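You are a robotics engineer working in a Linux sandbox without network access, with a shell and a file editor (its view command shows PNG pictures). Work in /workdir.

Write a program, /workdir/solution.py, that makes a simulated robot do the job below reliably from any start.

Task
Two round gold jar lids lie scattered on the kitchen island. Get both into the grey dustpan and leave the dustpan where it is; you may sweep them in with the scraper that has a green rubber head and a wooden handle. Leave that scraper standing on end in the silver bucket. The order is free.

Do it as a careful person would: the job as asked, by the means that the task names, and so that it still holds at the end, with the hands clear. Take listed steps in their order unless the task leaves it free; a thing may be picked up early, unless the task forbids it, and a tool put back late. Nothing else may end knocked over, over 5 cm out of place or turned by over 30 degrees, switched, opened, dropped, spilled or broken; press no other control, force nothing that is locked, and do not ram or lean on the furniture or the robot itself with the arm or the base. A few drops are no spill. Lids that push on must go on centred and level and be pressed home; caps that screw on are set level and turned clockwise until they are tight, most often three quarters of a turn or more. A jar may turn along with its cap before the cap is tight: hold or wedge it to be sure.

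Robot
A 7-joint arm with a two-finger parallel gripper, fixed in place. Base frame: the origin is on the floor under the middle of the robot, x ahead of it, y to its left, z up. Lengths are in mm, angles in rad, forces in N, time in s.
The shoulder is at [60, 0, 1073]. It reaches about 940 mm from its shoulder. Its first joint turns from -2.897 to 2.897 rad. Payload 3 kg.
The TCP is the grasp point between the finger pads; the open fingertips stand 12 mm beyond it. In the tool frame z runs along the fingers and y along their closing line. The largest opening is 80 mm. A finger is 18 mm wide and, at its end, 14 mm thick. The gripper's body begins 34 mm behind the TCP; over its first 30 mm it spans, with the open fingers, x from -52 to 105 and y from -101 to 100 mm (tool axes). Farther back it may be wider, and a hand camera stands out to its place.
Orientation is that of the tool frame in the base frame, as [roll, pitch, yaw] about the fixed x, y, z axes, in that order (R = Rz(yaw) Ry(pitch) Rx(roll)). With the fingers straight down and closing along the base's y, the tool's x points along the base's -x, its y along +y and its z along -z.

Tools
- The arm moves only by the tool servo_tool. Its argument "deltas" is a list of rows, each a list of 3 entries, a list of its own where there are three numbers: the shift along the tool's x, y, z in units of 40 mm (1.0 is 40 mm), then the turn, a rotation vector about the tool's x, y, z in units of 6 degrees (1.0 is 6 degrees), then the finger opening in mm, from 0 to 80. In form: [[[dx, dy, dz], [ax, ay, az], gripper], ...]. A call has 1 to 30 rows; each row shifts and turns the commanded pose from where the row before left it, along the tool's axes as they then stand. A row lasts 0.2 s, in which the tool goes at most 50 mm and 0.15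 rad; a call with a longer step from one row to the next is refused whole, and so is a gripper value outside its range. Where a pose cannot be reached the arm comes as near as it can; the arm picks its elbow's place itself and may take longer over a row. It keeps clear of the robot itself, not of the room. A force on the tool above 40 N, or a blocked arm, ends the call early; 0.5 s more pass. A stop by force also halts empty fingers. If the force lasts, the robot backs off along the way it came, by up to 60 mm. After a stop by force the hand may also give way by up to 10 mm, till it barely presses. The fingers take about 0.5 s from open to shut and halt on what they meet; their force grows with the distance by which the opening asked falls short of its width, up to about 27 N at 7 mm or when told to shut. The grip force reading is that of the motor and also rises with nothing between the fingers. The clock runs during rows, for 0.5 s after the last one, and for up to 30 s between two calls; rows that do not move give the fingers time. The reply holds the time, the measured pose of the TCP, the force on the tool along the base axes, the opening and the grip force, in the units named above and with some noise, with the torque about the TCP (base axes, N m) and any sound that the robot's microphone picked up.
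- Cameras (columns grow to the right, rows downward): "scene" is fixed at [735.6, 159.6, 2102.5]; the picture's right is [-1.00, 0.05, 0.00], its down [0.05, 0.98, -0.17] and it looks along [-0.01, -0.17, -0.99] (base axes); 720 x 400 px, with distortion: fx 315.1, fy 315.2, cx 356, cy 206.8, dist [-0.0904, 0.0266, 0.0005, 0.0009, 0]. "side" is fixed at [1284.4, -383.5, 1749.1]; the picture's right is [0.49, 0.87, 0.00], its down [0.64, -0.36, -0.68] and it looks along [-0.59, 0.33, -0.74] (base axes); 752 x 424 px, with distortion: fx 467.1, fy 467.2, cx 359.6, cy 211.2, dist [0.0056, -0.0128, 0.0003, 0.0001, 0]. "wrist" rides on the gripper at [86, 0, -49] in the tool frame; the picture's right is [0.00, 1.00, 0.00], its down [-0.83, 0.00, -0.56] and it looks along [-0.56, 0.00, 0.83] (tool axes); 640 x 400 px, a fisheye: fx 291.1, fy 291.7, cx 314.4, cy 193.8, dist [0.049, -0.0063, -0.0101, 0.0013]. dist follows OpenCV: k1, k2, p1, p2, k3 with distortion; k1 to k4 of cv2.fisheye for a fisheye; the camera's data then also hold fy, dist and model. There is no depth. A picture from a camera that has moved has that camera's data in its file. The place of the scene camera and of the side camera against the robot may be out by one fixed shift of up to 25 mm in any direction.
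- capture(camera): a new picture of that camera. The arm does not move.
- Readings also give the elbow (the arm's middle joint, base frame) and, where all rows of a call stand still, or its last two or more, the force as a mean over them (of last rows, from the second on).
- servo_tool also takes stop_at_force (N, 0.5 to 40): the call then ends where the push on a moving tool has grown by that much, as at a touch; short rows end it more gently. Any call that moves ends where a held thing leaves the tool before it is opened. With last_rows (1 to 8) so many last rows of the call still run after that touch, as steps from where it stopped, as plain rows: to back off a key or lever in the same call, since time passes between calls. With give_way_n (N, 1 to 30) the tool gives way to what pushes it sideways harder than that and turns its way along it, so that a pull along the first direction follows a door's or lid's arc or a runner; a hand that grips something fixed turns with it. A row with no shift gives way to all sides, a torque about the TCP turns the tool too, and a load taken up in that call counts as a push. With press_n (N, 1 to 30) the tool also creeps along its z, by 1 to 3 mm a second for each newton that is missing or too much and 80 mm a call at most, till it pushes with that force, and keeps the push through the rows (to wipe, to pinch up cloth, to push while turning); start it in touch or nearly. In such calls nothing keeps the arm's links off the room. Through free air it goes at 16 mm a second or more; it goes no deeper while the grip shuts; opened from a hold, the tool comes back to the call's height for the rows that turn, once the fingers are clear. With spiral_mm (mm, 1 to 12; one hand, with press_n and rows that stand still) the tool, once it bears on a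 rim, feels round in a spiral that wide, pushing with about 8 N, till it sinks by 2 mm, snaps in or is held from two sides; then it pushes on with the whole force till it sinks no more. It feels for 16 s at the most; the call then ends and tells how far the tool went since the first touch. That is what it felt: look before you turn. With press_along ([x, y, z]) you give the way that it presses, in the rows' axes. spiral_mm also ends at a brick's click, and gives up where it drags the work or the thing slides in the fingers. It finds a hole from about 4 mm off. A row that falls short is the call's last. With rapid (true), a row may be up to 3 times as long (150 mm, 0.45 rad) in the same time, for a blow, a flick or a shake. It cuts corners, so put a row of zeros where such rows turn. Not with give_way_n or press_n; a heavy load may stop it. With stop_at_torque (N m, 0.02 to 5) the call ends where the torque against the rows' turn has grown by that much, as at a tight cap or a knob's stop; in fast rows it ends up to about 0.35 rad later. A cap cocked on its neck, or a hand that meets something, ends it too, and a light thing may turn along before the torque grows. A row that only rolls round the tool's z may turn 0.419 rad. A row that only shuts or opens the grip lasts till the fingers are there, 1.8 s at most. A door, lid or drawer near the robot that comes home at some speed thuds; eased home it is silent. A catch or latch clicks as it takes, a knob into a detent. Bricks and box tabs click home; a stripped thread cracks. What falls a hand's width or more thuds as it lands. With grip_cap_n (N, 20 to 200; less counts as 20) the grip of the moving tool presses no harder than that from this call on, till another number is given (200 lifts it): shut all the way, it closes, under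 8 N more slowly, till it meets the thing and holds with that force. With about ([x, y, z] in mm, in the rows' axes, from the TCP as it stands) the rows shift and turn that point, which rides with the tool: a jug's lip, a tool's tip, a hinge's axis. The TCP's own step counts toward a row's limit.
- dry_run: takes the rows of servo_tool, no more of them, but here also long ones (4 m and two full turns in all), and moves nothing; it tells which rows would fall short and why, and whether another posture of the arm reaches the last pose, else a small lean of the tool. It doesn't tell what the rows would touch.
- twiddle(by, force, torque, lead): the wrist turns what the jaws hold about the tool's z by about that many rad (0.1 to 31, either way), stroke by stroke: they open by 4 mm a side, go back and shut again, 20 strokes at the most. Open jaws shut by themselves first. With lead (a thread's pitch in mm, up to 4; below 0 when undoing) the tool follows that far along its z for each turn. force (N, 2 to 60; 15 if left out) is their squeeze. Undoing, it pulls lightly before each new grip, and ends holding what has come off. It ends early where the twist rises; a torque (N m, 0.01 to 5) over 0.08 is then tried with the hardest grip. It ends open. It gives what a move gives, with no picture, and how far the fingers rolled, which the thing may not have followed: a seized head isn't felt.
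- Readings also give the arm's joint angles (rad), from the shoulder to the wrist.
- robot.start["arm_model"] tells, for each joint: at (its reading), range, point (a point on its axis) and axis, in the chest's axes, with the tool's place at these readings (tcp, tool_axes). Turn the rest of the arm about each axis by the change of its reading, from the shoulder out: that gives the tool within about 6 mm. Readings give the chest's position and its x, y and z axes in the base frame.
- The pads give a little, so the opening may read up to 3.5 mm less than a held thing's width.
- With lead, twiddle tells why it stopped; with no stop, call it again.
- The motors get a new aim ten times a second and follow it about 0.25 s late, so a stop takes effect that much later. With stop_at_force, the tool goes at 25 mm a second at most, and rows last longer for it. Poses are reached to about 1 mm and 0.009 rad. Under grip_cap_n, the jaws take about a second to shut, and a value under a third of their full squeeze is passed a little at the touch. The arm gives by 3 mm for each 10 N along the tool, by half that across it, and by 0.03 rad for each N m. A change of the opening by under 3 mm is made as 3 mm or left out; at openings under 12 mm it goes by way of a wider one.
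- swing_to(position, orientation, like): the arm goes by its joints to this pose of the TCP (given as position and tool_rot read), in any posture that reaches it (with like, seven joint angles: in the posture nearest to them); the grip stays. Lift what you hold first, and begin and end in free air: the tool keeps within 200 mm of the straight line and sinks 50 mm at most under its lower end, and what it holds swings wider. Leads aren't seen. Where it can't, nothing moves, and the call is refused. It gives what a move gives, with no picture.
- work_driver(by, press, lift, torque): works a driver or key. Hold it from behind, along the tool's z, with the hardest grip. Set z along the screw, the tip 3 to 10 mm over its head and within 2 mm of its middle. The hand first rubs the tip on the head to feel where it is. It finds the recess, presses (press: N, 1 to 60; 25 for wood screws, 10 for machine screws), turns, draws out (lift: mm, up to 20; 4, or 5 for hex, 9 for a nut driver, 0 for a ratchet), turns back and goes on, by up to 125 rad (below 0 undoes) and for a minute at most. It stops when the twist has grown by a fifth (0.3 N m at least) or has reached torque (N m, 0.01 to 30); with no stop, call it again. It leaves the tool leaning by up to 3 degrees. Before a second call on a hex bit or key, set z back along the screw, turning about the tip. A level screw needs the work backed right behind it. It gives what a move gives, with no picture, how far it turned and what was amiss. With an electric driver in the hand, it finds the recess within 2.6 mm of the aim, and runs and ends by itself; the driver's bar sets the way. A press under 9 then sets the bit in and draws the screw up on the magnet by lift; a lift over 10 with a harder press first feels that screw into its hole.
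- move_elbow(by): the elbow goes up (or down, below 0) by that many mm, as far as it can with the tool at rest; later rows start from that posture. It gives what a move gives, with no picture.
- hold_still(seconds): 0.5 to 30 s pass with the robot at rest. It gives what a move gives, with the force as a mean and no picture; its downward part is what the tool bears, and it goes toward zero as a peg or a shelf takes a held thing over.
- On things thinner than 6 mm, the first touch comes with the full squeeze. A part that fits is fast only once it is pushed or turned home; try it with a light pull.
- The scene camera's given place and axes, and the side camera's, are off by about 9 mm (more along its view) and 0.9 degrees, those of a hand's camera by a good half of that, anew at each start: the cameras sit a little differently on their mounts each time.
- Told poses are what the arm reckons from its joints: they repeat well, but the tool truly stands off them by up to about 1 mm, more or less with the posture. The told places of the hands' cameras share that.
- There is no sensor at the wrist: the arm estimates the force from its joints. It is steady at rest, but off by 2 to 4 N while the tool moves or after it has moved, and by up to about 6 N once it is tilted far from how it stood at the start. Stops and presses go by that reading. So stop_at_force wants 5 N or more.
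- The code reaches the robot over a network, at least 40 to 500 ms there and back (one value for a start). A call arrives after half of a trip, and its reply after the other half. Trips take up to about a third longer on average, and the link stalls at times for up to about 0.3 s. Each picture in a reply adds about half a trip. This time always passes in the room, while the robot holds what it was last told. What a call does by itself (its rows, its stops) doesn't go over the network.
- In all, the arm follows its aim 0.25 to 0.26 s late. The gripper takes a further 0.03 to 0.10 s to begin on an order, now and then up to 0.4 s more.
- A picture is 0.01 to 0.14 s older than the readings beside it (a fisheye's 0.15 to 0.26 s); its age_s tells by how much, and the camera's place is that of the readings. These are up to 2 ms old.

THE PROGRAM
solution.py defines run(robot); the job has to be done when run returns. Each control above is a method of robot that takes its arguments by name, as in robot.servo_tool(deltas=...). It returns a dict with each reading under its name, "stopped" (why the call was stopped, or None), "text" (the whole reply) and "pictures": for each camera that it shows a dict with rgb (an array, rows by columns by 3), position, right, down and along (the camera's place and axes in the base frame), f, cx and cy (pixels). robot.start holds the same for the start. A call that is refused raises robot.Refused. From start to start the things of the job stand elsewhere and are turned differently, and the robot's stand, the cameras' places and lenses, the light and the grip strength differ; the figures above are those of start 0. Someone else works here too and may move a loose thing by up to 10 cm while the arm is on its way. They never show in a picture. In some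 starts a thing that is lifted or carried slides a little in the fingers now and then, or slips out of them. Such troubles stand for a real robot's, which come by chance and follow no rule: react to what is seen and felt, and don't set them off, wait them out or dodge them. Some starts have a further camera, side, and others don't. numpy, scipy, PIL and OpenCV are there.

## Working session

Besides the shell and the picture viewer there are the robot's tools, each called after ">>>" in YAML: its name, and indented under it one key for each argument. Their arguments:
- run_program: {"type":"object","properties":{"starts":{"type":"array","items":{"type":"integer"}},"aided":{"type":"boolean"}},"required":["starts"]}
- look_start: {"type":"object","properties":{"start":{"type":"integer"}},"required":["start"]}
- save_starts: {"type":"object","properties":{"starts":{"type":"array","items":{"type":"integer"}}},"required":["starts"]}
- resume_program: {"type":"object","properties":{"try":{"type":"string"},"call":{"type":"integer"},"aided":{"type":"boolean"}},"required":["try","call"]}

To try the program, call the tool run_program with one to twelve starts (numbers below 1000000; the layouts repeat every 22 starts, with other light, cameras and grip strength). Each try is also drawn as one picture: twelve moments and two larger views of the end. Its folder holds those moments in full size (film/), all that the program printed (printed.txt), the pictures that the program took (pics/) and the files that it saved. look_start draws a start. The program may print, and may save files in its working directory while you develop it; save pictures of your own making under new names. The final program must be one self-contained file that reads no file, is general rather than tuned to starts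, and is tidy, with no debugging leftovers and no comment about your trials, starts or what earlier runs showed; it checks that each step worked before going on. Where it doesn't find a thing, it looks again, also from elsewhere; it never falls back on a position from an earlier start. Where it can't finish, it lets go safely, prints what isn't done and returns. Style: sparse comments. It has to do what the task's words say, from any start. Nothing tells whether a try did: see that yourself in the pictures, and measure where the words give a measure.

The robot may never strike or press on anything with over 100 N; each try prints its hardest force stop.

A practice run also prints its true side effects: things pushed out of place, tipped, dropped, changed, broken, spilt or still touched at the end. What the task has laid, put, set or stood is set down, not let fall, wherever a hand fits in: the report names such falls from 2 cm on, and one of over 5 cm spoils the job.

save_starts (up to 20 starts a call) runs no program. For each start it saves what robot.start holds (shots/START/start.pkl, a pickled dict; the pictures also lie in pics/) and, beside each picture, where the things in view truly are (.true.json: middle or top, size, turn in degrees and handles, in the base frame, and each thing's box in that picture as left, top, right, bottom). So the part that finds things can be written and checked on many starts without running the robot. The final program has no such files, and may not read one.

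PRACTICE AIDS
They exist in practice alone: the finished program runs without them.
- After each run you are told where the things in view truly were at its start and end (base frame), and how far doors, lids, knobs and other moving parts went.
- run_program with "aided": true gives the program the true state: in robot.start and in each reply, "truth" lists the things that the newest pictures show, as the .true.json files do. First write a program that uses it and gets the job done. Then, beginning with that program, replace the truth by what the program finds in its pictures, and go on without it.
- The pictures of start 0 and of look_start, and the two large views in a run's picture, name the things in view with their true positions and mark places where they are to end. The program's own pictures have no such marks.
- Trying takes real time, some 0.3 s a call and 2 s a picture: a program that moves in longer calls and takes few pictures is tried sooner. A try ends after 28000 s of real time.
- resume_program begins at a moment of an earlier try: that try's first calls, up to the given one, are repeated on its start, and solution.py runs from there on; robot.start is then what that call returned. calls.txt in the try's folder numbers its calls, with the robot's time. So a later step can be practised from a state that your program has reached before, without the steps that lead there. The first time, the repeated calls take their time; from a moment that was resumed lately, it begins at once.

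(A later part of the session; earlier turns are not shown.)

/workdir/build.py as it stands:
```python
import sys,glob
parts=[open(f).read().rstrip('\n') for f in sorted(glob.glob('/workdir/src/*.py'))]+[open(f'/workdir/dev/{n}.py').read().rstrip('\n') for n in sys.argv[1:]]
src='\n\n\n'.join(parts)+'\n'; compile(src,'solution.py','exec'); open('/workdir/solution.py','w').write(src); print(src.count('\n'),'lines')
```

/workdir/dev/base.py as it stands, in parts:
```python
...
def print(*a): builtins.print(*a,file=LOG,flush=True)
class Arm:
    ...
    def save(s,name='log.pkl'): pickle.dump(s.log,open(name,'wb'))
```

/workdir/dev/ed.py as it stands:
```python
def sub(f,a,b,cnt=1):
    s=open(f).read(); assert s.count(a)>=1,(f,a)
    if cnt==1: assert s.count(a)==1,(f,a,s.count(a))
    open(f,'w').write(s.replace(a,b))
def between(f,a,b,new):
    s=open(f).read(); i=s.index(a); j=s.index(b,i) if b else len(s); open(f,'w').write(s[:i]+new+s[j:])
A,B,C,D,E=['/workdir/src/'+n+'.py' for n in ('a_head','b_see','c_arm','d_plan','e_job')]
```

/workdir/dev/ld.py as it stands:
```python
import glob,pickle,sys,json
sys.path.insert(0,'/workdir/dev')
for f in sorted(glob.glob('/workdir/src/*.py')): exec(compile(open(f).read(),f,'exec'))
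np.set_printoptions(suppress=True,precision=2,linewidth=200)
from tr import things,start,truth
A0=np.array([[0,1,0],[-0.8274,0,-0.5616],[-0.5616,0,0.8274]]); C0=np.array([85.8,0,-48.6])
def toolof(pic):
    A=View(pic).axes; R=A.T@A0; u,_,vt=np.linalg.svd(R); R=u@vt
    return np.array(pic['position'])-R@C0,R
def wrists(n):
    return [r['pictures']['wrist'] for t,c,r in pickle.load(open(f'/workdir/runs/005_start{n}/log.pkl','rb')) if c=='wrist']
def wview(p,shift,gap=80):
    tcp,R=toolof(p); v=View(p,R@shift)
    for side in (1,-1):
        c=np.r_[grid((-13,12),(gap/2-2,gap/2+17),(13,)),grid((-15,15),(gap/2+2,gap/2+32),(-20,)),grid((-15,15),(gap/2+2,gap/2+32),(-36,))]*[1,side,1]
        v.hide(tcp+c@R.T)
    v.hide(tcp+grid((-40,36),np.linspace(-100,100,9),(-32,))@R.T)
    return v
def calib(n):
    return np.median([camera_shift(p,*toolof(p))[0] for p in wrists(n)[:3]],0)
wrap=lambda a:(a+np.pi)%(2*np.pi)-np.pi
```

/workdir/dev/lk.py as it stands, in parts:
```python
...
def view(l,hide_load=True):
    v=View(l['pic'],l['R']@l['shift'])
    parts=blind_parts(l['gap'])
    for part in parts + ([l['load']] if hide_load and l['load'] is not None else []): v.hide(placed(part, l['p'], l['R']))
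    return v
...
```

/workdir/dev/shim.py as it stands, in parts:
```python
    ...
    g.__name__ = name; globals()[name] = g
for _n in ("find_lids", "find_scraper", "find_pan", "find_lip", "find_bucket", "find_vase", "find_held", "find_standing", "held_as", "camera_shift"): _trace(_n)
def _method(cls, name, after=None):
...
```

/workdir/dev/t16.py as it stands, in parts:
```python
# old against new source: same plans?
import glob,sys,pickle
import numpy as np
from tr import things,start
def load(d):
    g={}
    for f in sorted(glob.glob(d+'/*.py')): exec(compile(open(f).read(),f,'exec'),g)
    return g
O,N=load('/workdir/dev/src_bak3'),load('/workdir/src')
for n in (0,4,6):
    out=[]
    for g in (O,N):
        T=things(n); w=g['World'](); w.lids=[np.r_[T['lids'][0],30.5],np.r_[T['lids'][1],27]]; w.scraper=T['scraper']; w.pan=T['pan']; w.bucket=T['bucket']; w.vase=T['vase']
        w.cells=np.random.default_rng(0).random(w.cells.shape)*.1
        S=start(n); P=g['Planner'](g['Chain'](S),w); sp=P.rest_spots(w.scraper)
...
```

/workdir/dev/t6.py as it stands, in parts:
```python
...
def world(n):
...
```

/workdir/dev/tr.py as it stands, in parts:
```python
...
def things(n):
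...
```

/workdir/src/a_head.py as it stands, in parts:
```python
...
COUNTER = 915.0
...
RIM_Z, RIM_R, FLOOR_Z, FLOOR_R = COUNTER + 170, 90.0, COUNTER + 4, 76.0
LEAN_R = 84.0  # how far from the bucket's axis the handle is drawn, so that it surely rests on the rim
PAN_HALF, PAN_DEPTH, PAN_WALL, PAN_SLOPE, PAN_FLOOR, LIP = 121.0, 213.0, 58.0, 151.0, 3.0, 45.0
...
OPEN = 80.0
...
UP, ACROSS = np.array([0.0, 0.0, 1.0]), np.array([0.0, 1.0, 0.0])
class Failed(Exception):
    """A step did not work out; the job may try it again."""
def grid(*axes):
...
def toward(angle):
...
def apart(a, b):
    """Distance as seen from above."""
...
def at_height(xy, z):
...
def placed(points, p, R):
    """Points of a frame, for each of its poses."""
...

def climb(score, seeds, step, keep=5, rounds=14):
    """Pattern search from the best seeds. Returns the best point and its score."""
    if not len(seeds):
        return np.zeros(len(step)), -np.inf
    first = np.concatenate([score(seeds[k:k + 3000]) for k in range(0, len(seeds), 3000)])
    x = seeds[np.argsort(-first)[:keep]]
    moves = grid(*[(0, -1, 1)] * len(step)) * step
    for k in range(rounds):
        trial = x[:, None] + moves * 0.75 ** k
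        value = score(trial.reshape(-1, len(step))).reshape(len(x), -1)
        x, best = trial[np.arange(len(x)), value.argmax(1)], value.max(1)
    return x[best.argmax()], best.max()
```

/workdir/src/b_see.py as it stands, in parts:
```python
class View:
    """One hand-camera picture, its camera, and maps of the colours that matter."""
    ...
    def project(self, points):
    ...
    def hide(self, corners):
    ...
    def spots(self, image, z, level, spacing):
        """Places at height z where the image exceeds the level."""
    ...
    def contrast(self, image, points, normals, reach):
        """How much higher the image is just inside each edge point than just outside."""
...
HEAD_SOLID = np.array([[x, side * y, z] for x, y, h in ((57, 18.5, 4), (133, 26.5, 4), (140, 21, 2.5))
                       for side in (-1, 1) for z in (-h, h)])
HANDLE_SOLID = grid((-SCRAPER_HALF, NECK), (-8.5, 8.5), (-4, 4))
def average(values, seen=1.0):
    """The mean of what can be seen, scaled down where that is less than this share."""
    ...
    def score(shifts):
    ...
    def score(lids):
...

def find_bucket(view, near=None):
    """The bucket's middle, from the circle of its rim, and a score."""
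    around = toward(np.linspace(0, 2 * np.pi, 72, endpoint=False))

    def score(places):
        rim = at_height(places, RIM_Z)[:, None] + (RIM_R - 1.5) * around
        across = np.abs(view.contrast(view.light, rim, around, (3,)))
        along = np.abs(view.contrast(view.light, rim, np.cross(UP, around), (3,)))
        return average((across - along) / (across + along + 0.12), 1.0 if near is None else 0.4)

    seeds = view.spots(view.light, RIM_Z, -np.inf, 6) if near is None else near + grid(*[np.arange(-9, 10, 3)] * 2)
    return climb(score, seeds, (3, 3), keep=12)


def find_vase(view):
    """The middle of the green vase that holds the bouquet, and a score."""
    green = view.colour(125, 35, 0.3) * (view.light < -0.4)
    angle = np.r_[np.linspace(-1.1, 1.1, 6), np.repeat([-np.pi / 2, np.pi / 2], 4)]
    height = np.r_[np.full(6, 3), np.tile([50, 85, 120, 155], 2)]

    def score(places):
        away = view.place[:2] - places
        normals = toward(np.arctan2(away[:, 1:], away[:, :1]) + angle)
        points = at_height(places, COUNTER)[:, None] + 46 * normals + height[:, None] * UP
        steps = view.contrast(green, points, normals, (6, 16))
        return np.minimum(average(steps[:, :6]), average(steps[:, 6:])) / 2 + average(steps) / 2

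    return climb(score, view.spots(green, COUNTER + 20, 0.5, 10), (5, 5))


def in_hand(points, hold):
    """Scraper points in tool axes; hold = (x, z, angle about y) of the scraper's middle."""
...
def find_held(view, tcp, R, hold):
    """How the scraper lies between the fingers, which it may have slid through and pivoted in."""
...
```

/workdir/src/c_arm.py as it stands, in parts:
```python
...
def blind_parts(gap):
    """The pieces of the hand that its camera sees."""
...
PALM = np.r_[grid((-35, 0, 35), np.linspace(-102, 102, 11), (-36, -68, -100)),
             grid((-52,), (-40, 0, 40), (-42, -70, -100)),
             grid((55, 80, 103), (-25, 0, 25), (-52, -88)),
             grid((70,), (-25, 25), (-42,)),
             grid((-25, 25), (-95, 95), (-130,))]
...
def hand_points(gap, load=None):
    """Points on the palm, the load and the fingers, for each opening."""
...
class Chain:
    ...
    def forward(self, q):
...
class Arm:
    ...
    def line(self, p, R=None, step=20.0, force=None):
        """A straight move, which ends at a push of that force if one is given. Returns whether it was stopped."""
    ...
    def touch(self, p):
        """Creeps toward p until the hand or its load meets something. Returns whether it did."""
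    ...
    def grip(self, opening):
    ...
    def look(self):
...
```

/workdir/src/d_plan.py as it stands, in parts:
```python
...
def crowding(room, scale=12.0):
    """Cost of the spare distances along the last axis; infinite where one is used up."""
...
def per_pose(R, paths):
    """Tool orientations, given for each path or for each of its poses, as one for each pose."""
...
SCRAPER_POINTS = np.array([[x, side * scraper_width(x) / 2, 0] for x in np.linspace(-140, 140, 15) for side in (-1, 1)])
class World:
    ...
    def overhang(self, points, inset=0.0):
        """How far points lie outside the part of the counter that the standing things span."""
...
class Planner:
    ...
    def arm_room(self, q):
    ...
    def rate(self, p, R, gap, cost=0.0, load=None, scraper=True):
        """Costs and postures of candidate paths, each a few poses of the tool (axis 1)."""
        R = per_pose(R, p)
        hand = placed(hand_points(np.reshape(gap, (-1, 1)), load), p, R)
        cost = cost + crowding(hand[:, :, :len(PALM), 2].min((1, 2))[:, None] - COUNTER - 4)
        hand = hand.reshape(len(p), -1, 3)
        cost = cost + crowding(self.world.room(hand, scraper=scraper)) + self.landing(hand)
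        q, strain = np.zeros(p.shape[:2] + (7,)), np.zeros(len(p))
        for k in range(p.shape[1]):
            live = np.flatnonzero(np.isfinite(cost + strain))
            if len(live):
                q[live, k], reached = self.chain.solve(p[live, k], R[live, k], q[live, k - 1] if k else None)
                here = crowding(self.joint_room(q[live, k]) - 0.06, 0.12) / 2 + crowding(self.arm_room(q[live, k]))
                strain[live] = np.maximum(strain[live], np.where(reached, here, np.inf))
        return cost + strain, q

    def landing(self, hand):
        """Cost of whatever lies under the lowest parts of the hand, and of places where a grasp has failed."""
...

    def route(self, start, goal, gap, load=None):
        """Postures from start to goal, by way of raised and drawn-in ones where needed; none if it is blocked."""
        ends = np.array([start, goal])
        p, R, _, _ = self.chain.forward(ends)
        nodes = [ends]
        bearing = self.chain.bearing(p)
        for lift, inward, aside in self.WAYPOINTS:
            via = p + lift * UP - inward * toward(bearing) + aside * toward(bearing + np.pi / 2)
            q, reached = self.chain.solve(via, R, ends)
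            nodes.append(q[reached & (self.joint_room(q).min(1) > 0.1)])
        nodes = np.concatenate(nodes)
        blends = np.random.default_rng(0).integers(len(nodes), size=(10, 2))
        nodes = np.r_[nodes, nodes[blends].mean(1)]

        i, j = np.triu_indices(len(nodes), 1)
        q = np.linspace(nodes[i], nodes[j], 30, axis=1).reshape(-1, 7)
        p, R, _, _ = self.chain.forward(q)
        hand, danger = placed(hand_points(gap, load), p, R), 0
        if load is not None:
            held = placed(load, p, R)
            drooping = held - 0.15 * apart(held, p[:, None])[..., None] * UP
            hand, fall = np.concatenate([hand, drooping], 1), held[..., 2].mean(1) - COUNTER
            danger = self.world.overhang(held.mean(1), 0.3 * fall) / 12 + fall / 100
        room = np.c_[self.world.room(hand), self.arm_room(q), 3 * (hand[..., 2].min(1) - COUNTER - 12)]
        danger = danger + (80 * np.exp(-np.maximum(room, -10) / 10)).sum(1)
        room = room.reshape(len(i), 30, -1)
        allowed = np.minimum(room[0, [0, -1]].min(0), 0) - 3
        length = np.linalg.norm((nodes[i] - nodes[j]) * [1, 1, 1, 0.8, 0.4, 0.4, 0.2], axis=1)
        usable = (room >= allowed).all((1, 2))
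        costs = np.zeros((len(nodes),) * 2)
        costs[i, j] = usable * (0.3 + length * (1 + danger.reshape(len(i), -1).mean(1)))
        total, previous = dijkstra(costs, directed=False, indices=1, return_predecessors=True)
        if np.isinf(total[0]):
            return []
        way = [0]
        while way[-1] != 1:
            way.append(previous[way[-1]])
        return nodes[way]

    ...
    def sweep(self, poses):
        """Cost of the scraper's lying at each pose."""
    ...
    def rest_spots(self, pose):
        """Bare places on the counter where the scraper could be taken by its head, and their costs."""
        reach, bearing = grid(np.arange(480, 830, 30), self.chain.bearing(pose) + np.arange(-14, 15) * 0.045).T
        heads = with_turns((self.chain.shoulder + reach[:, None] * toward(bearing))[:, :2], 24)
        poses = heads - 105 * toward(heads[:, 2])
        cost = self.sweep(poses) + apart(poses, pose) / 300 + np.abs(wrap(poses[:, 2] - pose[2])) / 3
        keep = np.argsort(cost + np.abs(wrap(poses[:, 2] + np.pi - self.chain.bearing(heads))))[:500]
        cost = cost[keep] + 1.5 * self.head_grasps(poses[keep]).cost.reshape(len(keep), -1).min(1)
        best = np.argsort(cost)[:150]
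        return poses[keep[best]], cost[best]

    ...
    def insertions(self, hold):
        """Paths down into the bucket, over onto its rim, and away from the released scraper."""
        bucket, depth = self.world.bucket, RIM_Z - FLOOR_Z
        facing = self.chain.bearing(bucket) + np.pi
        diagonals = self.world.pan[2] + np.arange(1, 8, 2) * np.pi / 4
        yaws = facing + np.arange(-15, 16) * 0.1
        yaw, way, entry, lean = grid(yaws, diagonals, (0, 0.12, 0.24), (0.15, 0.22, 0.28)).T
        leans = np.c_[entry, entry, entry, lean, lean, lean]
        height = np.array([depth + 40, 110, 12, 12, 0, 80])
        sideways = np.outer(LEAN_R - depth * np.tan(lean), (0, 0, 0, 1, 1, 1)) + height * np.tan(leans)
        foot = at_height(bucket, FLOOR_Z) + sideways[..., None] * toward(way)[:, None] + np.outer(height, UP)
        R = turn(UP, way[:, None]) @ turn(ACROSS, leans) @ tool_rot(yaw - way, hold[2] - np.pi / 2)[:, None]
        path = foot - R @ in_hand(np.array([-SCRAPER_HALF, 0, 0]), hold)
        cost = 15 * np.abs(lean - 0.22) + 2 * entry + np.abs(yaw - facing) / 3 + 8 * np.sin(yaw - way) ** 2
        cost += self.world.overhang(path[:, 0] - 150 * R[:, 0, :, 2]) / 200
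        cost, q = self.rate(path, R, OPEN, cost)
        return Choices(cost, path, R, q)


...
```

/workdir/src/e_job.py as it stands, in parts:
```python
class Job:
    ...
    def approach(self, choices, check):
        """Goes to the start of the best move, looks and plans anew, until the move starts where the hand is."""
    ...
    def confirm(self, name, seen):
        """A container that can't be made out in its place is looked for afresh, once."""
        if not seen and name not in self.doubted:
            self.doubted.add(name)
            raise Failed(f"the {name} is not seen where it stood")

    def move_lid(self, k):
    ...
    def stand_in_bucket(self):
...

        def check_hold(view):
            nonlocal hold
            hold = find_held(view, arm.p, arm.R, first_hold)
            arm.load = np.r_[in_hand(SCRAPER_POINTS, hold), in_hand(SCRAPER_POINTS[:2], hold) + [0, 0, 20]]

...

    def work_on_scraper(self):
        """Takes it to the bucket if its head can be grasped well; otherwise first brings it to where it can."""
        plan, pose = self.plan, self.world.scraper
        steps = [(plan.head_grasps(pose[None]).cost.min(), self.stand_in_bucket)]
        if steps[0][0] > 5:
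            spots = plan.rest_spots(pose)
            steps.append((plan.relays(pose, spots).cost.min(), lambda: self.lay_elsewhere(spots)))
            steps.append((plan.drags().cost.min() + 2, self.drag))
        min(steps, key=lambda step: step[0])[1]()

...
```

View /workdir/runs/019_start52/film.png

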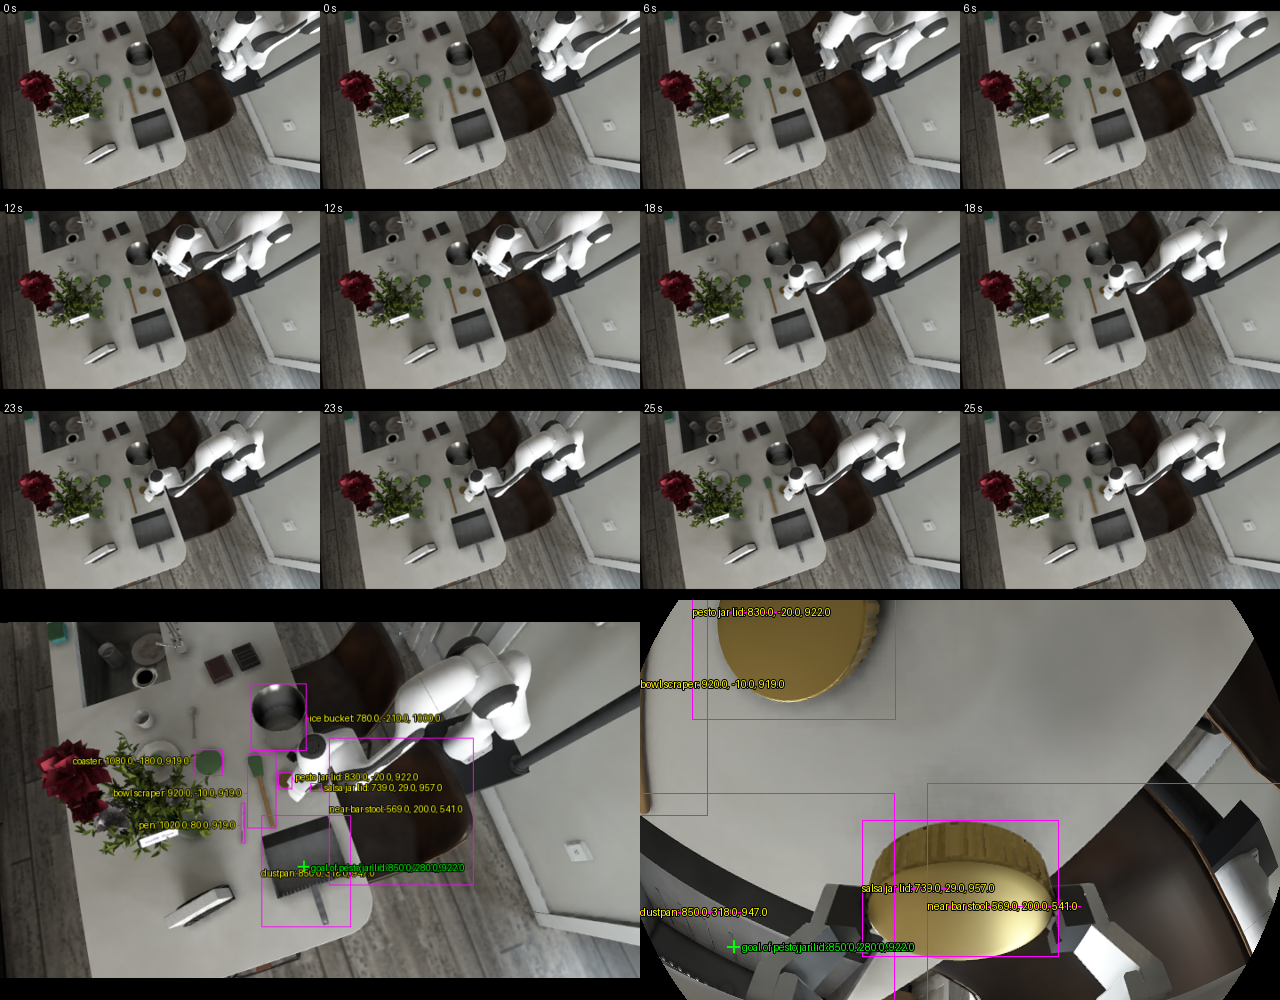

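```bash
cd /workdir/dev; cp -r ../src src_bak4; cat > /tmp/e6.py <<'EOF'
import sys; sys.path.insert(0,'/workdir/dev')
from ed import *
sub(A,"def climb(",'''def in_batches(function, *arrays, size=1000):
    """Applies the function to a few rows at a time, which saves memory."""
    return np.concatenate([function(*(a[k:k + size] for a in arrays)) for k in range(0, len(arrays[0]), size)])


def climb(''')
sub(A,"""    first = np.concatenate([score(seeds[k:k + 3000]) for k in range(0, len(seeds), 3000)])
    x = seeds[np.argsort(-first)[:keep]]
""","""    x = seeds[np.argsort(-in_batches(score, seeds))[:keep]]
""")
between(D,"        R = per_pose(R, p)\n","        q, strain = ",'''        def hand_cost(p, R, gap):
            hand = placed(hand_points(gap[:, None], load), p, R)
            over_counter = hand[:, :, :len(PALM), 2].min((1, 2)) - COUNTER - 4
            hand = hand.reshape(len(p), -1, 3)
            return crowding(np.c_[over_counter, self.world.room(hand, scraper=scraper)]) + self.landing(hand)

        R = per_pose(R, p)
        cost = cost + in_batches(hand_cost, p, R, np.broadcast_to(gap, len(p)), size=150)
''')
between(D,"        q = np.linspace(nodes[i], nodes[j], 30","        allowed = ",'''        q = np.linspace(nodes[i], nodes[j], 30, axis=1).reshape(-1, 7)
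        hazards = in_batches(lambda part: self.hazards(part, gap, load), q, size=500).reshape(len(i), 30, -1)
        danger, room = hazards[..., 0], hazards[..., 1:]
''')
sub(D,"danger.reshape(len(i), -1).mean(1)","danger.mean(1)")
sub(D,"    def route(self",'''    def hazards(self, q, gap, load):
        """For each posture, how risky it is to pass through, followed by its spare distances."""
        p, R, _, _ = self.chain.forward(q)
        hand, danger = placed(hand_points(gap, load), p, R), 0
        if load is not None:
            held = placed(load, p, R)
            drooping = held - 0.15 * apart(held, p[:, None])[..., None] * UP
            hand, fall = np.concatenate([hand, drooping], 1), held[..., 2].mean(1) - COUNTER
            danger = self.world.overhang(held.mean(1), 0.3 * fall) / 12 + fall / 100
        room = np.c_[self.world.room(hand), self.arm_room(q), 3 * (hand[..., 2].min(1) - COUNTER - 12)]
        return np.c_[danger + (80 * np.exp(-np.maximum(room, -10) / 10)).sum(1), room]

    def route(self''')
sub(D,"cost = self.sweep(poses) + apart(poses, pose) / 300","cost = in_batches(self.sweep, poses) + apart(poses, pose) / 300")
EOF
python /tmp/e6.py; python t17.py; sed -i 's/src_bak3/src_bak4/' t16.py; python t16.py;  awk 'length>120{print FILENAME":"FNR": "$0}' ../src/*.py
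```

```text
imports 86
start 104
camera_shift   peak   24 MB  rss 120  0.2s
view           peak   25 MB  rss 124  0.1s
view           peak   32 MB  rss 130  0.0s
find_pan       peak   34 MB  rss 138  0.3s
find_bucket    peak   23 MB  rss 139  0.7s
find_vase      peak   17 MB  rss 139  0.0s
find_scraper   peak   16 MB  rss 139  0.1s
find_lids      peak   21 MB  rss 139  0.1s
standing       peak   15 MB  rss 139  0.1s
clutter        peak   46 MB  rss 153  0.1s
lid_moves      peak   32 MB  rss 153  1.4s
lid_places     peak   32 MB  rss 153  0.3s
route          peak   32 MB  rss 153  1.5s
route loaded   peak   37 MB  rss 153  1.9s
rest_spots     peak   27 MB  rss 153  0.9s
relays         peak   19 MB  rss 153  0.1s
drags          peak   38 MB  rss 153  4.6s
insertions     peak   40 MB  rss 153  0.9s
0 [True, True, True, True, True, True, True, True, True, True, True, True]
4 [True, True, True, True, True, True, True, True, True, True, True, True]
6 [True, True, True, True, True, True, True, True, True, True, True, True]
```

```bash
cd /workdir/dev; cat lk.py; cat mp.py; ls ../runs/018_start11/pics | head -50; cat > t18.py <<'EOF'
from ld import *
from PIL import Image
import os
def looks(run):
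    L=pickle.load(open(f'/workdir/runs/{run}/looks.pkl','rb')); files=sorted(f for f in glob.glob(f'/workdir/runs/{run}/pics/*_wrist.png') if '000_' not in f)
    assert len(L)==len(files),(len(L),len(files))
    for l,f in zip(L,files):
        l['pic']=dict(l['pic'],rgb=np.array(Image.open(f).convert('RGB'))); l['file']=f
        v=View(l['pic'],l['R']@l['shift'])
        for part in blind_parts(l['gap']): v.hide(placed(part,l['p'],l['R']))
        l['view']=v
    return L
if __name__=='__main__':
    tiles=[]
    for run in ('018_start11','018_start15','018_start6'):
        n=int(run.split('start')[1]); B=things(n)['bucket']
        hs=[l for l in looks(run) if l['load'] is not None and l['p'][2]>1100]
        for l in (hs[-2],hs[-1]):
            im=l['pic']['rgb'].copy()
            for u,v in l['view'].project(at_height(B,RIM_Z)+RIM_R*toward(np.arange(36)*np.pi/18)): cv2.circle(im,(int(round(u)),int(round(v))),1,(255,0,0),-1)
            tiles.append(im)
    Image.fromarray(np.vstack([np.hstack(tiles[k:k+2]) for k in (0,2,4)])).save('m1.png')
EOF
python t18.py
```

```text
from ld import *
import os
def looks(run):
    d=f'/workdir/runs/{run}'; L=pickle.load(open(d+'/looks.pkl','rb')); fs=sorted(glob.glob(d+'/pics/*_wrist.png'))[1:]
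    for l,f in zip(L,fs):
        l['pic']['rgb']=cv2.imread(f)[...,::-1]; l['id']=os.path.basename(f)[:3]
        t=l['truth']; t=t.get('things') if isinstance(t,dict) else t
        l['T']={}
        for x in t or []:
            if 'centre' in x: l['T'][x['name']]=x
    return L
def view(l,hide_load=True):
    v=View(l['pic'],l['R']@l['shift'])
    parts=blind_parts(l['gap'])
    for part in parts + ([l['load']] if hide_load and l['load'] is not None else []): v.hide(placed(part, l['p'], l['R']))
    return v
def true_hold(l):
    t=l['T']['bowl scraper']; x,y,z=(np.array(t['centre'])-l['p'])@l['R']
    return np.array([x,z,np.arctan2(z-8,-x)]),y,t['tilt']
import sys,glob,cv2,numpy as np
d=sys.argv[1]; out=sys.argv[2]; cols=int(sys.argv[3]); sc=float(sys.argv[4]); ids=sys.argv[5:]
fs=sorted(glob.glob(d+'/pics/*.png')) if not ids else [f for i in ids for f in sorted(glob.glob(f'{d}/pics/{int(i):03d}_*.png'))]
ims=[]
for f in fs:
    im=cv2.resize(cv2.imread(f),(int(640*sc),int(400*sc)),interpolation=cv2.INTER_AREA if sc<1 else cv2.INTER_CUBIC); cv2.putText(im,f.split('/')[-1][:3],(5,22),0,0.7,(0,255,255),2); ims.append(im)
while len(ims)%cols: ims.append(ims[0]*0)
cv2.imwrite(out,np.vstack([np.hstack(ims[k:k+cols]) for k in range(0,len(ims),cols)]))
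000_scene.json
000_scene.png
000_side.json
000_side.png
000_wrist.json
000_wrist.png
002_wrist.json
002_wrist.png
005_wrist.json
005_wrist.png
012_wrist.json
012_wrist.png
021_wrist.json
021_wrist.png
038_wrist.json
038_wrist.png
040_wrist.json
040_wrist.png
044_wrist.json
044_wrist.png
055_wrist.json
055_wrist.png
071_wrist.json
071_wrist.png
074_wrist.json
074_wrist.png
077_wrist.json
077_wrist.png
087_wrist.json
087_wrist.png
103_wrist.json
103_wrist.png
112_wrist.json
112_wrist.png
114_wrist.json
114_wrist.png
120_wrist.json
120_wrist.png
122_wrist.json
122_wrist.png
```

View /workdir/dev/m1.png

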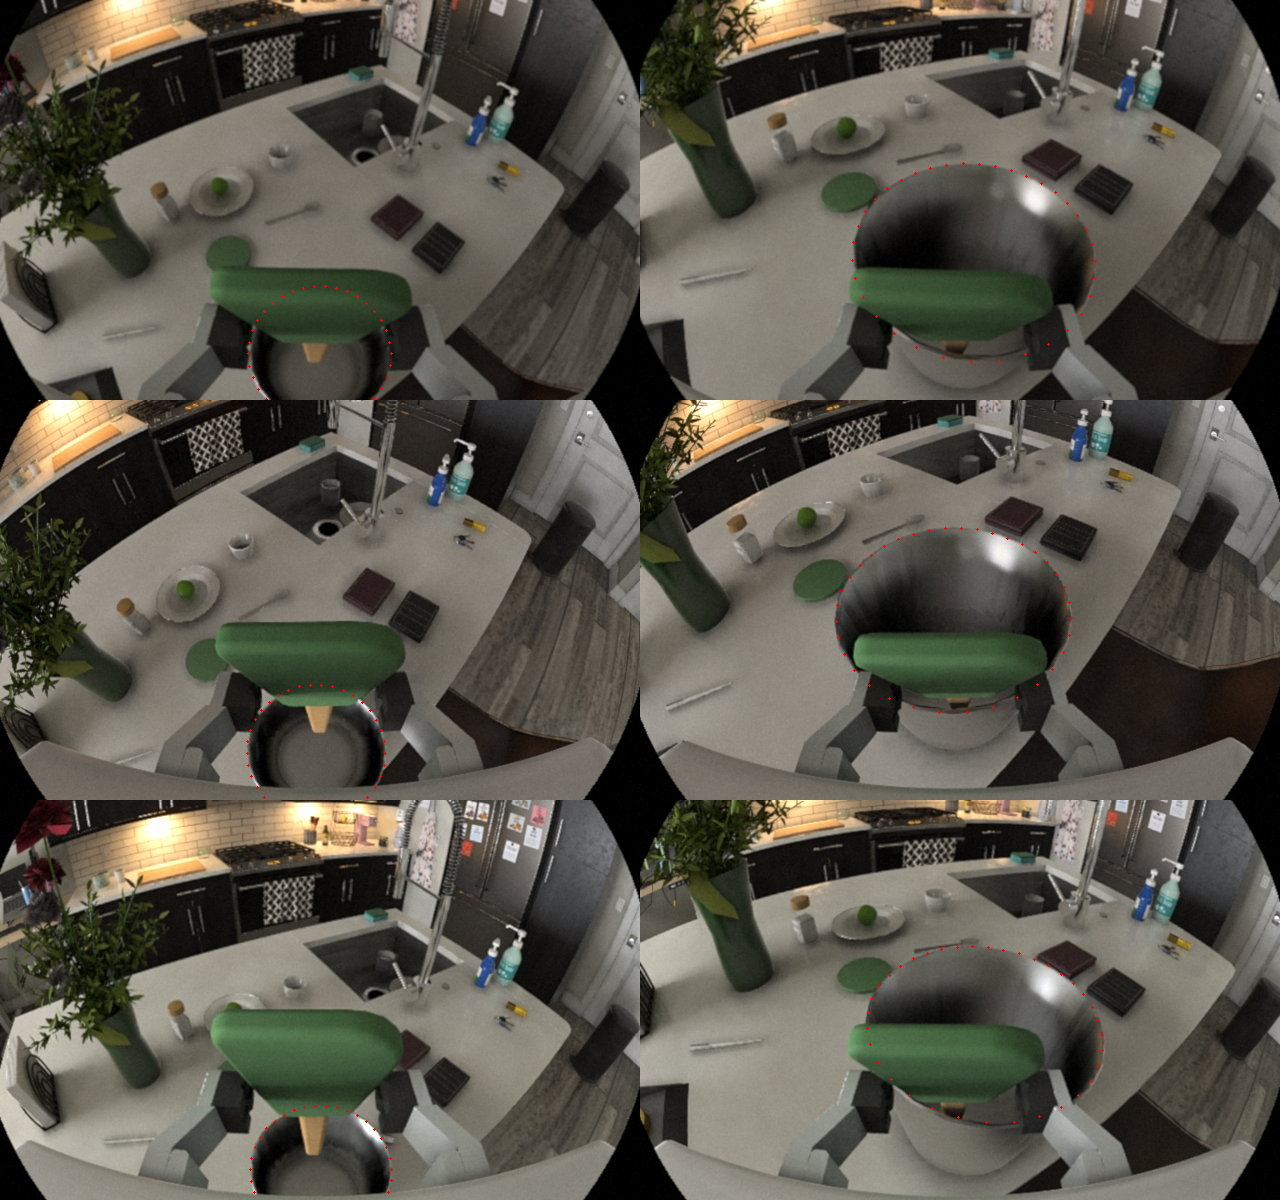

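```bash
cd /workdir/dev; cat > t19.py <<'EOF'
from t18 import *
def T(l,name):
    t=l['truth']; t=t.get('things') if isinstance(t,dict) else t
    return [x for x in t or [] if name in x['name']]
rng=np.random.default_rng(0)
for d in sorted(glob.glob('/workdir/runs/01[238]_start*')):
    run=os.path.basename(d); n=int(run.split('start')[1]); L=looks(run)
    hs=[l for l in L if l['load'] is not None and l['p'][2]>1100]; l=hs[-1]
    b=[x.get('top',x.get('centre')) for m in L[L.index(l) if False else [k for k,m in enumerate(L) if m is l][0]:] for x in T(m,'bucket')]
    B=np.array(b[0][:2]) if b else things(n)['bucket']
    v=l['view']; P=l['load'][:30]; ax=(P[-2:].mean(0)-P[:2].mean(0))/280; hold=np.r_[P.mean(0)[[0,2]],np.arctan2(-ax[2],ax[0])]
    for solid in (HEAD_SOLID,HANDLE_SOLID): v.hide(placed(in_hand(solid*[1,1.1,1.3],hold),l['p'],l['R']))
    out=[]
    for k in range(3):
        e,s=find_bucket(v,B+rng.uniform(-11,11,2)); out.append((e-B).round(1).tolist()+[round(float(s),2)])
    t=T(l,'scraper')[0]; way=toward(np.arctan2(*(l['p'][:2]-B)[::-1]))[:2]
    axis=np.array(t['centre'])+(toward(np.radians(t['yaw']))*np.sin(np.radians(t['tilt']-90))+UP*np.cos(np.radians(t['tilt']-90)))*240
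    print(run,bool(b),out,'radial %.1f'%(np.array(out[0][:2])@way),'head err in tool',((l['p']+l['R']@in_hand(np.array([100.,0,0]),hold)-np.array(t['centre'])-(axis-t['centre'])/240*100)@l['R']).round(1))
EOF
python t19.py
```

```text
012_start12 True [[-0.4, 0.4, 0.49], [0.6, 0.5, 0.48], [-0.4, 0.3, 0.49]] radial 0.2 head err in tool [-1.1  0.7 -2.1]
012_start16 True [[1.1, -6.9, 0.45], [1.0, -7.1, 0.45], [1.0, -7.3, 0.45]] radial -3.2 head err in tool [0.4 1.3 1.2]
012_start2 True [[3.1, -3.0, 0.45], [3.1, -2.9, 0.45], [3.1, -2.9, 0.45]] radial -3.8 head err in tool [-2.9  0.6  0.8]
012_start20 True [[1.3, 0.1, 0.46], [1.2, 0.5, 0.46], [1.3, 0.1, 0.46]] radial -1.2 head err in tool [-0.3  0.7  1.6]
012_start4 True [[4.5, -0.5, 0.44], [4.6, -0.5, 0.44], [4.6, -0.4, 0.44]] radial -4.5 head err in tool [1.3 1.9 1.5]
012_start5 True [[-2.3, -0.4, 0.59], [-2.3, -0.4, 0.59], [-2.3, -0.4, 0.59]] radial 2.0 head err in tool [-0.8  0.8  0.9]
012_start6 True [[2.9, -4.0, 0.49], [2.8, -4.0, 0.49], [2.8, -4.1, 0.49]] radial -0.4 head err in tool [-0.7  0.8  1.5]
012_start9 True [[7.6, -1.5, 0.5], [7.6, -1.5, 0.5], [7.6, -1.5, 0.5]] radial -7.6 head err in tool [-2.4  0.9 -0.6]
013_start0 True [[2.6, -1.0, 0.5], [2.6, -1.0, 0.5], [2.6, -1.1, 0.5]] radial -2.6 head err in tool [ 0.9 -0.1 -0.9]
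013_start1 True [[1.3, 6.3, 0.47], [1.3, 6.3, 0.47], [1.4, 6.2, 0.47]] radial -5.5 head err in tool [-6.7  1.   3. ]
013_start10 True [[-0.3, -2.7, 0.44], [-0.3, -2.7, 0.44], [-0.3, -2.7, 0.44]] radial 2.1 head err in tool [-1.4  0.6  0.6]
013_start11 True [[1.8, 0.2, 0.5], [1.7, 0.1, 0.5], [1.7, 0.1, 0.5]] radial -1.4 head err in tool [ 6.4  1.1 -4.3]
013_start13 True [[1.4, 4.4, 0.52], [1.4, 4.4, 0.52], [1.4, 4.4, 0.52]] radial -4.1 head err in tool [ 3.5  1.  -2.6]
013_start19 True [[1.2, 7.0, 0.51], [1.2, 7.1, 0.51], [1.2, 7.1, 0.51]] radial -5.8 head err in tool [ 3.8  0.  -4.5]
013_start3 True [[-4.1, 4.3, 0.45], [-4.5, 4.6, 0.45], [-4.1, 4.3, 0.45]] radial -0.1 head err in tool [ 1.7 -0.4 -2.6]
013_start4 True [[4.0, -0.2, 0.4], [4.1, -0.3, 0.4], [4.0, -0.3, 0.4]] radial -2.5 head err in tool [ 1.1  1.  -1.5]
013_start6 True [[1.5, 1.8, 0.43], [1.6, 1.9, 0.43], [1.5, 1.9, 0.43]] radial -1.8 head err in tool [-5.5  0.8  1.1]
013_start7 True [[-0.8, 4.0, 0.47], [-0.8, 4.0, 0.47], [-0.8, 4.0, 0.47]] radial -2.6 head err in tool [ 4.9  0.6 -3.5]
018_start10 True [[0.7, 0.7, 0.51], [0.7, 0.7, 0.51], [0.7, 0.8, 0.51]] radial -1.0 head err in tool [ 1.9  1.  -0.4]
018_start11 True [[1.2, -0.6, 0.52], [1.2, -0.6, 0.52], [1.2, -0.6, 0.52]] radial -0.4 head err in tool [0.5 0.9 0.9]
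018_start15 True [[3.5, -2.3, 0.49], [3.5, -2.3, 0.49], [3.5, -2.3, 0.49]] radial -4.1 head err in tool [ 4.8  1.  -4.4]
018_start18 True [[6.3, 5.0, 0.46], [6.3, 5.0, 0.46], [6.3, 5.0, 0.46]] radial -8.0 head err in tool [-0.1  0.4  0.4]
018_start21 True [[0.4, -0.7, 0.51], [0.4, -0.7, 0.51], [0.4, -0.7, 0.51]] radial 0.2 head err in tool [-0.8  0.2 -1.1]
018_start27 True [[1.6, 0.8, 0.56], [2.6, 1.5, 0.56], [1.6, 0.8, 0.56]] radial -1.7 head err in tool [-9.1  0.3  4.1]
018_start31 True [[5.1, 2.9, 0.47], [5.1, 2.9, 0.47], [5.1, 2.9, 0.47]] radial -5.6 head err in tool [-0.3  1.1 -0.9]
018_start34 True [[-1.8, 1.3, 0.48], [-1.8, 1.3, 0.48], [-1.8, 1.3, 0.48]] radial -1.3 head err in tool [-1.2  1.2 -1.4]
018_start38 True [[1.5, 7.0, 0.49], [1.4, 7.0, 0.49], [1.5, 7.0, 0.49]] radial -6.1 head err in tool [-2.5 -0.2 -0.3]
018_start4 True [[1.9, 1.6, 0.49], [1.9, 1.6, 0.49], [1.9, 1.6, 0.49]] radial -2.5 head err in tool [-0.5  1.   1.4]
018_start6 True [[-0.6, 6.3, 0.44], [-0.3, 6.7, 0.44], [-1.8, 7.2, 0.44]] radial -6.3 head err in tool [-0.3  0.4 -1.6]
018_start8 True [[6.4, -3.2, 0.45], [6.4, -3.3, 0.45], [6.4, -3.1, 0.45]] radial -6.9 head err in tool [0.9 0.7 0.6]
```

```bash
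cd /workdir/dev; cat > t20.py <<'EOF'
from t18 import *
def T(l,name):
    t=l['truth']; t=t.get('things') if isinstance(t,dict) else t
    return [x for x in t or [] if name in x['name']]
if not os.path.exists('/tmp/close.pkl'):
    S=[]
    for d in sorted(glob.glob('/workdir/runs/01[238]_start*')):
        run=os.path.basename(d); L=looks(run); k=[k for k,l in enumerate(L) if l['load'] is not None and l['p'][2]>1100][-1]; l=L[k]
        B=np.array([x.get('top',x.get('centre')) for m in L[k:] for x in T(m,'bucket')][0][:2])
        P=l['load'][:30]; ax=(P[-2:].mean(0)-P[:2].mean(0))/280; hold=np.r_[P.mean(0)[[0,2]],np.arctan2(-ax[2],ax[0])]
        S.append((run,{k:v for k,v in l.items() if k!='view'},B,hold))
    pickle.dump(S,open('/tmp/close.pkl','wb'))
S=pickle.load(open('/tmp/close.pkl','rb')); V=[]
for run,l,B,hold in S:
    v=View(l['pic'],l['R']@l['shift'])
    for part in blind_parts(l['gap']): v.hide(placed(part,l['p'],l['R']))
    for solid in (HEAD_SOLID,HANDLE_SOLID): v.hide(placed(in_hand(solid*[1,1.1,1.3],hold),l['p'],l['R']))
    V.append(v)
def fit(view,near,R,reach,soft):
    around = toward(np.linspace(0, 2 * np.pi, 72, endpoint=False))
    def score(places):
        rim = at_height(places, RIM_Z)[:, None] + R * around
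        across = np.abs(view.contrast(view.light, rim, around, reach))
        along = np.abs(view.contrast(view.light, rim, np.cross(UP, around), reach))
        return average((across - along) / (across + along + soft), 0.4)
    return climb(score, near + grid(*[np.arange(-15, 16, 1.5)] * 2), (1, 1), keep=6)
if __name__=='__main__':
  for R,reach,soft in ((88.5,(3,),.12),(88.5,(1.2,),.12),(90,(1.2,),.12),(89,(1,3),.5),(88,(1.2,),.5),(89,(1.2,),.5),(90,(1.2,),.5)):
    E=[]
    for (run,l,B,hold),v in zip(S,V):
        e,s=fit(v,B+[.7,.4],R,reach,soft); a=np.arctan2(*(l['p'][:2]-B)[::-1]); E.append([(e-B)@toward(a)[:2],(e-B)@toward(a+np.pi/2)[:2],s])
    E=np.array(E); print(R,reach,soft,'mean',E.mean(0),'sd',E.std(0)); print('   ',E[:,0].round().astype(int))
EOF
python t20.py
```

```text
88.5 (3,) 0.12 mean [-2.9 -0.1  0.5] sd [2.8 2.6 0. ]
    [ 0 -3 -4 -1 -5  2  0 -8 -3 -5  2 -1 -4 -6  0 -3 -2 -3 -1  0 -4 -8  0 -2 -6 -1 -6 -2 -7 -7]
88.5 (1.2,) 0.12 mean [-2.9 -0.3  0.4] sd [2.4 2.3 0. ]
    [-1 -4 -4 -1 -4  1 -2 -8 -3 -6  0  0 -3 -4 -2 -1 -2 -3 -1 -1 -3 -6  0 -2 -6 -2 -5 -2 -7 -8]
90 (1.2,) 0.12 mean [-2.1 -0.3  0.4] sd [1.9 1.6 0. ]
    [ 0 -2 -3 -2 -4  1 -2 -6 -2 -5  0 -1 -2 -3 -2 -2 -2  0 -1 -1 -2 -6  1 -1 -5 -1 -2 -1 -4 -5]
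89 (1, 3) 0.5 mean [-2.5 -0.2  0.3] sd [2.4 2.5 0. ]
    [ 0 -2 -3 -1 -3  1 -1 -8 -3 -5  1  0 -4 -3 -1 -1 -2 -1 -1 -1 -3 -8  0 -2 -5 -1 -5 -1 -5 -7]
88 (1.2,) 0.5 mean [-3.3 -0.6  0.2] sd [2.8 2.7 0. ]
    [  0  -1  -7  -2  -3   1  -1 -11  -3  -6   1  -2  -4  -4  -1  -2   0  -3  -2  -2  -5  -6  -1  -2  -7  -2  -6  -3  -6  -9]
89 (1.2,) 0.5 mean [-2.6 -0.2  0.2] sd [2.  2.2 0. ]
    [-1 -3 -4 -1 -4  1 -2 -8 -3 -6 -1  0 -4 -2 -1 -1 -2 -1 -1 -1 -3 -6  0 -2 -6 -1 -5 -1 -4 -5]
90 (1.2,) 0.5 mean [-2.4 -0.4  0.2] sd [1.9 1.8 0. ]
    [-1 -2 -3 -2 -4  1 -2 -7 -2 -5 -1 -1 -2 -3 -2 -3 -3 -2 -1 -1 -3 -7  1 -1 -5 -1 -3 -1 -4 -5]
```

```bash
cd /workdir/dev; cat > /tmp/e7.py <<'EOF'
import sys; sys.path.insert(0,'/workdir/dev')
from ed import *
between(B,"def find_bucket(","def find_vase",'''def rim_edges(view, places, radius, reach):
    """For buckets at these places, how clearly an edge runs along each piece of the rim."""
    around = toward(np.linspace(0, 2 * np.pi, 72, endpoint=False))
    rim = at_height(places, RIM_Z)[:, None] + radius * around
    across = np.abs(view.contrast(view.light, rim, around, (reach,)))
    along = np.abs(view.contrast(view.light, rim, np.cross(UP, around), (reach,)))
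    return (across - along) / (across + along + 0.12)


def find_bucket(view, near=None):
    """The bucket's middle, from the circle of its rim, and a score."""
    def score(places):
        return average(rim_edges(view, places, RIM_R - 1.5, 3), 1.0 if near is None else 0.4)

    seeds = view.spots(view.light, RIM_Z, -np.inf, 6) if near is None else near + grid(*[np.arange(-9, 10, 3)] * 2)
    return climb(score, seeds, (3, 3), keep=12)


def find_rim(view, near):
    """As find_bucket, but exactly, with the hand just over the rim."""
    seeds = near + grid(*[np.arange(-18, 19, 1.5)] * 2)
    return climb(lambda places: average(rim_edges(view, places, RIM_R, 1.2), 0.4), seeds, (1, 1))


''')
sub(A,"LEAN_R = 84.0","LEAN_R = 86.0")
sub(D,'"""Paths down into the bucket, over onto its rim, and away from the released scraper."""','"""Paths down into the bucket, close to its rim, onto the rim, onto the floor, and away from the scraper."""')
between(D,"        leans = np.c_[entry","        foot = at_height(bucket, FLOOR_Z)",'''        leans = np.c_[entry, entry, entry, lean, lean, lean, lean]
        height = np.array([depth + 40, 110, 12, 12, 12, 0, 80])
        sideways = np.outer(LEAN_R - depth * np.tan(lean), (0, 0, 0, 1, 1, 1, 1)) + height * np.tan(leans)
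        sideways[:, 3] -= 22
''')
between(E,"        def check_hold(view):","    def work_on_scraper",'''        def hide_scraper(view):
            for solid in (HEAD_SOLID, HANDLE_SOLID):
                view.hide(placed(in_hand(solid * [1, 1.1, 1.3], hold), arm.p, arm.R))
            return view

        def check_hold(view):
            nonlocal hold
            hold = find_held(view, arm.p, arm.R, first_hold)
            arm.load = np.r_[in_hand(SCRAPER_POINTS, hold), in_hand(SCRAPER_POINTS[:2], hold) + [0, 0, 20]]

        def check_bucket(view):
            check_hold(view)
            self.confirm("bucket", find_bucket(hide_scraper(view), world.bucket)[1] > 0.15)

        check_hold(arm.look())
        entry = self.approach(lambda: self.plan.insertions(hold), check_bucket)
        try:
            for p, R in zip(entry.path[1:4], entry.R[1:4]):
                arm.reach(p, R, 14)
            place, score = find_rim(hide_scraper(arm.look()), world.bucket)
            correction = at_height(place - world.bucket, 0) if self.confirm("rim", score > 0.2) else 0
            leaning, standing, clear = entry.path[4:] + correction
            arm.line(leaning, step=2, force=6)
            arm.touch(standing + 2.5 * (standing - leaning))
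        except Failed:
            arm.line(at_height(arm.p, entry.path[0, 2]), step=10, force=15)
            raise
        arm.grip(OPEN)
        world.head = arm.p
        arm.line(clear, step=10)

''')
sub(E,'''            raise Failed(f"the {name} is not seen where it stood")
''','''            raise Failed(f"the {name} is not seen in its place")
        return seen
''')
sub(E,'"""A container that can\'t be made out in its place is looked for afresh, once."""','"""A container that can\'t be made out in its place is looked for afresh, once. Returns whether it is seen."""')
sub('/workdir/dev/shim.py','"find_bucket", ','"find_bucket", "find_rim", ')
EOF
python /tmp/e7.py; awk 'length>120{print FILENAME":"FNR": "$0}' ../src/*.py; cat > t21.py <<'EOF'
from t20 import *
print('true  ',np.round([find_rim(v,B+[3,-4])[1] for (_,_,B,_),v in zip(S,V)],2))
rng=np.random.default_rng(1)
for d in (35,60,90): print(d,np.round([find_rim(v,B+d*toward(np.array(rng.uniform(0,7)))[:2])[1] for (_,_,B,_),v in zip(S,V)],2))
EOF
python t21.py; python t6.py 0 1 6 12 | sed 's/ .* H s/ H s/'; cd ..; python build.py shim
```

```text
true   [0.4 0.5 0.5 0.4 0.5 0.5 0.5 0.5 0.5 0.4 0.4 0.5 0.5 0.5 0.4 0.4 0.5 0.5 0.4 0.4 0.5 0.4 0.4 0.5 0.4 0.4 0.4 0.5 0.4 0.4]
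35 [0.1 0.1 0.1 0.1 0.1 0.2 0.1 0.1 0.1 0.1 0.2 0.2 0.2 0.1 0.2 0.2 0.1 0.1 0.2 0.2 0.3 0.2 0.1 0.2 0.2 0.1 0.1 0.1 0.2 0.2]
60 [0.1 0.1 0.1 0.1 0.2 0.1 0.1 0.1 0.1 0.1 0.1 0.1 0.2 0.1 0.1 0.  0.1 0.1 0.1 0.1 0.1 0.1 0.1 0.1 0.1 0.1 0.1 0.1 0.1 0. ]
90 [0.1 0.1 0.1 0.1 0.1 0.1 0.1 0.1 0.1 0.1 0.1 0.1 0.2 0.1 0.  0.1 0.  0.1 0.1 0.1 0.1 0.1 0.1 0.1 0.1 0.1 0.1 0.1 0.1 0.1]
0 H s100 t20 I c0.4 k0 n4 lean13 dir225 hand45 room[ 46. 189. 251.] load[ 27.  55. 111.] hand[  9. 153. 101.] over-69 len2.8 droop[19. 55. 99.] start[ 92.  55. 147.] 4s
1 H s100 t20 I c1.7 k0 n5 lean13 dir225 hand57 room[ 37. 223. 255.] load[23. 96. 97.] hand[84. 27. 83.] over-45 len2.7 droop[26. 96. 92.] start[ 60. 168. 137.] 1s
6 H s100 t11 I c4.4 k2 n3 lean13 dir135 hand351 room[ 28.  10. 257.] load[  0.  78. 131.] hand[ 52.  -2. 114.] over-63 len2.7 droop[  3.  79. 128.] start[  0. 156. 131.] 6s
12 H s112 t11 I c2.1 k0 n4 lean13 dir225 hand60 room[ 40. 232. 254.] load[ 32. 124.  78.] hand[151.  23.  53.] over-45 len3.2 droop[ 26. 125.  73.] start[ 65. 161.  84.] 1s
1242 lines
```

```bash
cd /workdir; sed -i 's/self.confirm("rim", score > 0.2)/self.confirm("rim", score > 0.28)/' src/e_job.py; python build.py shim
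```

```text
1242 lines
```

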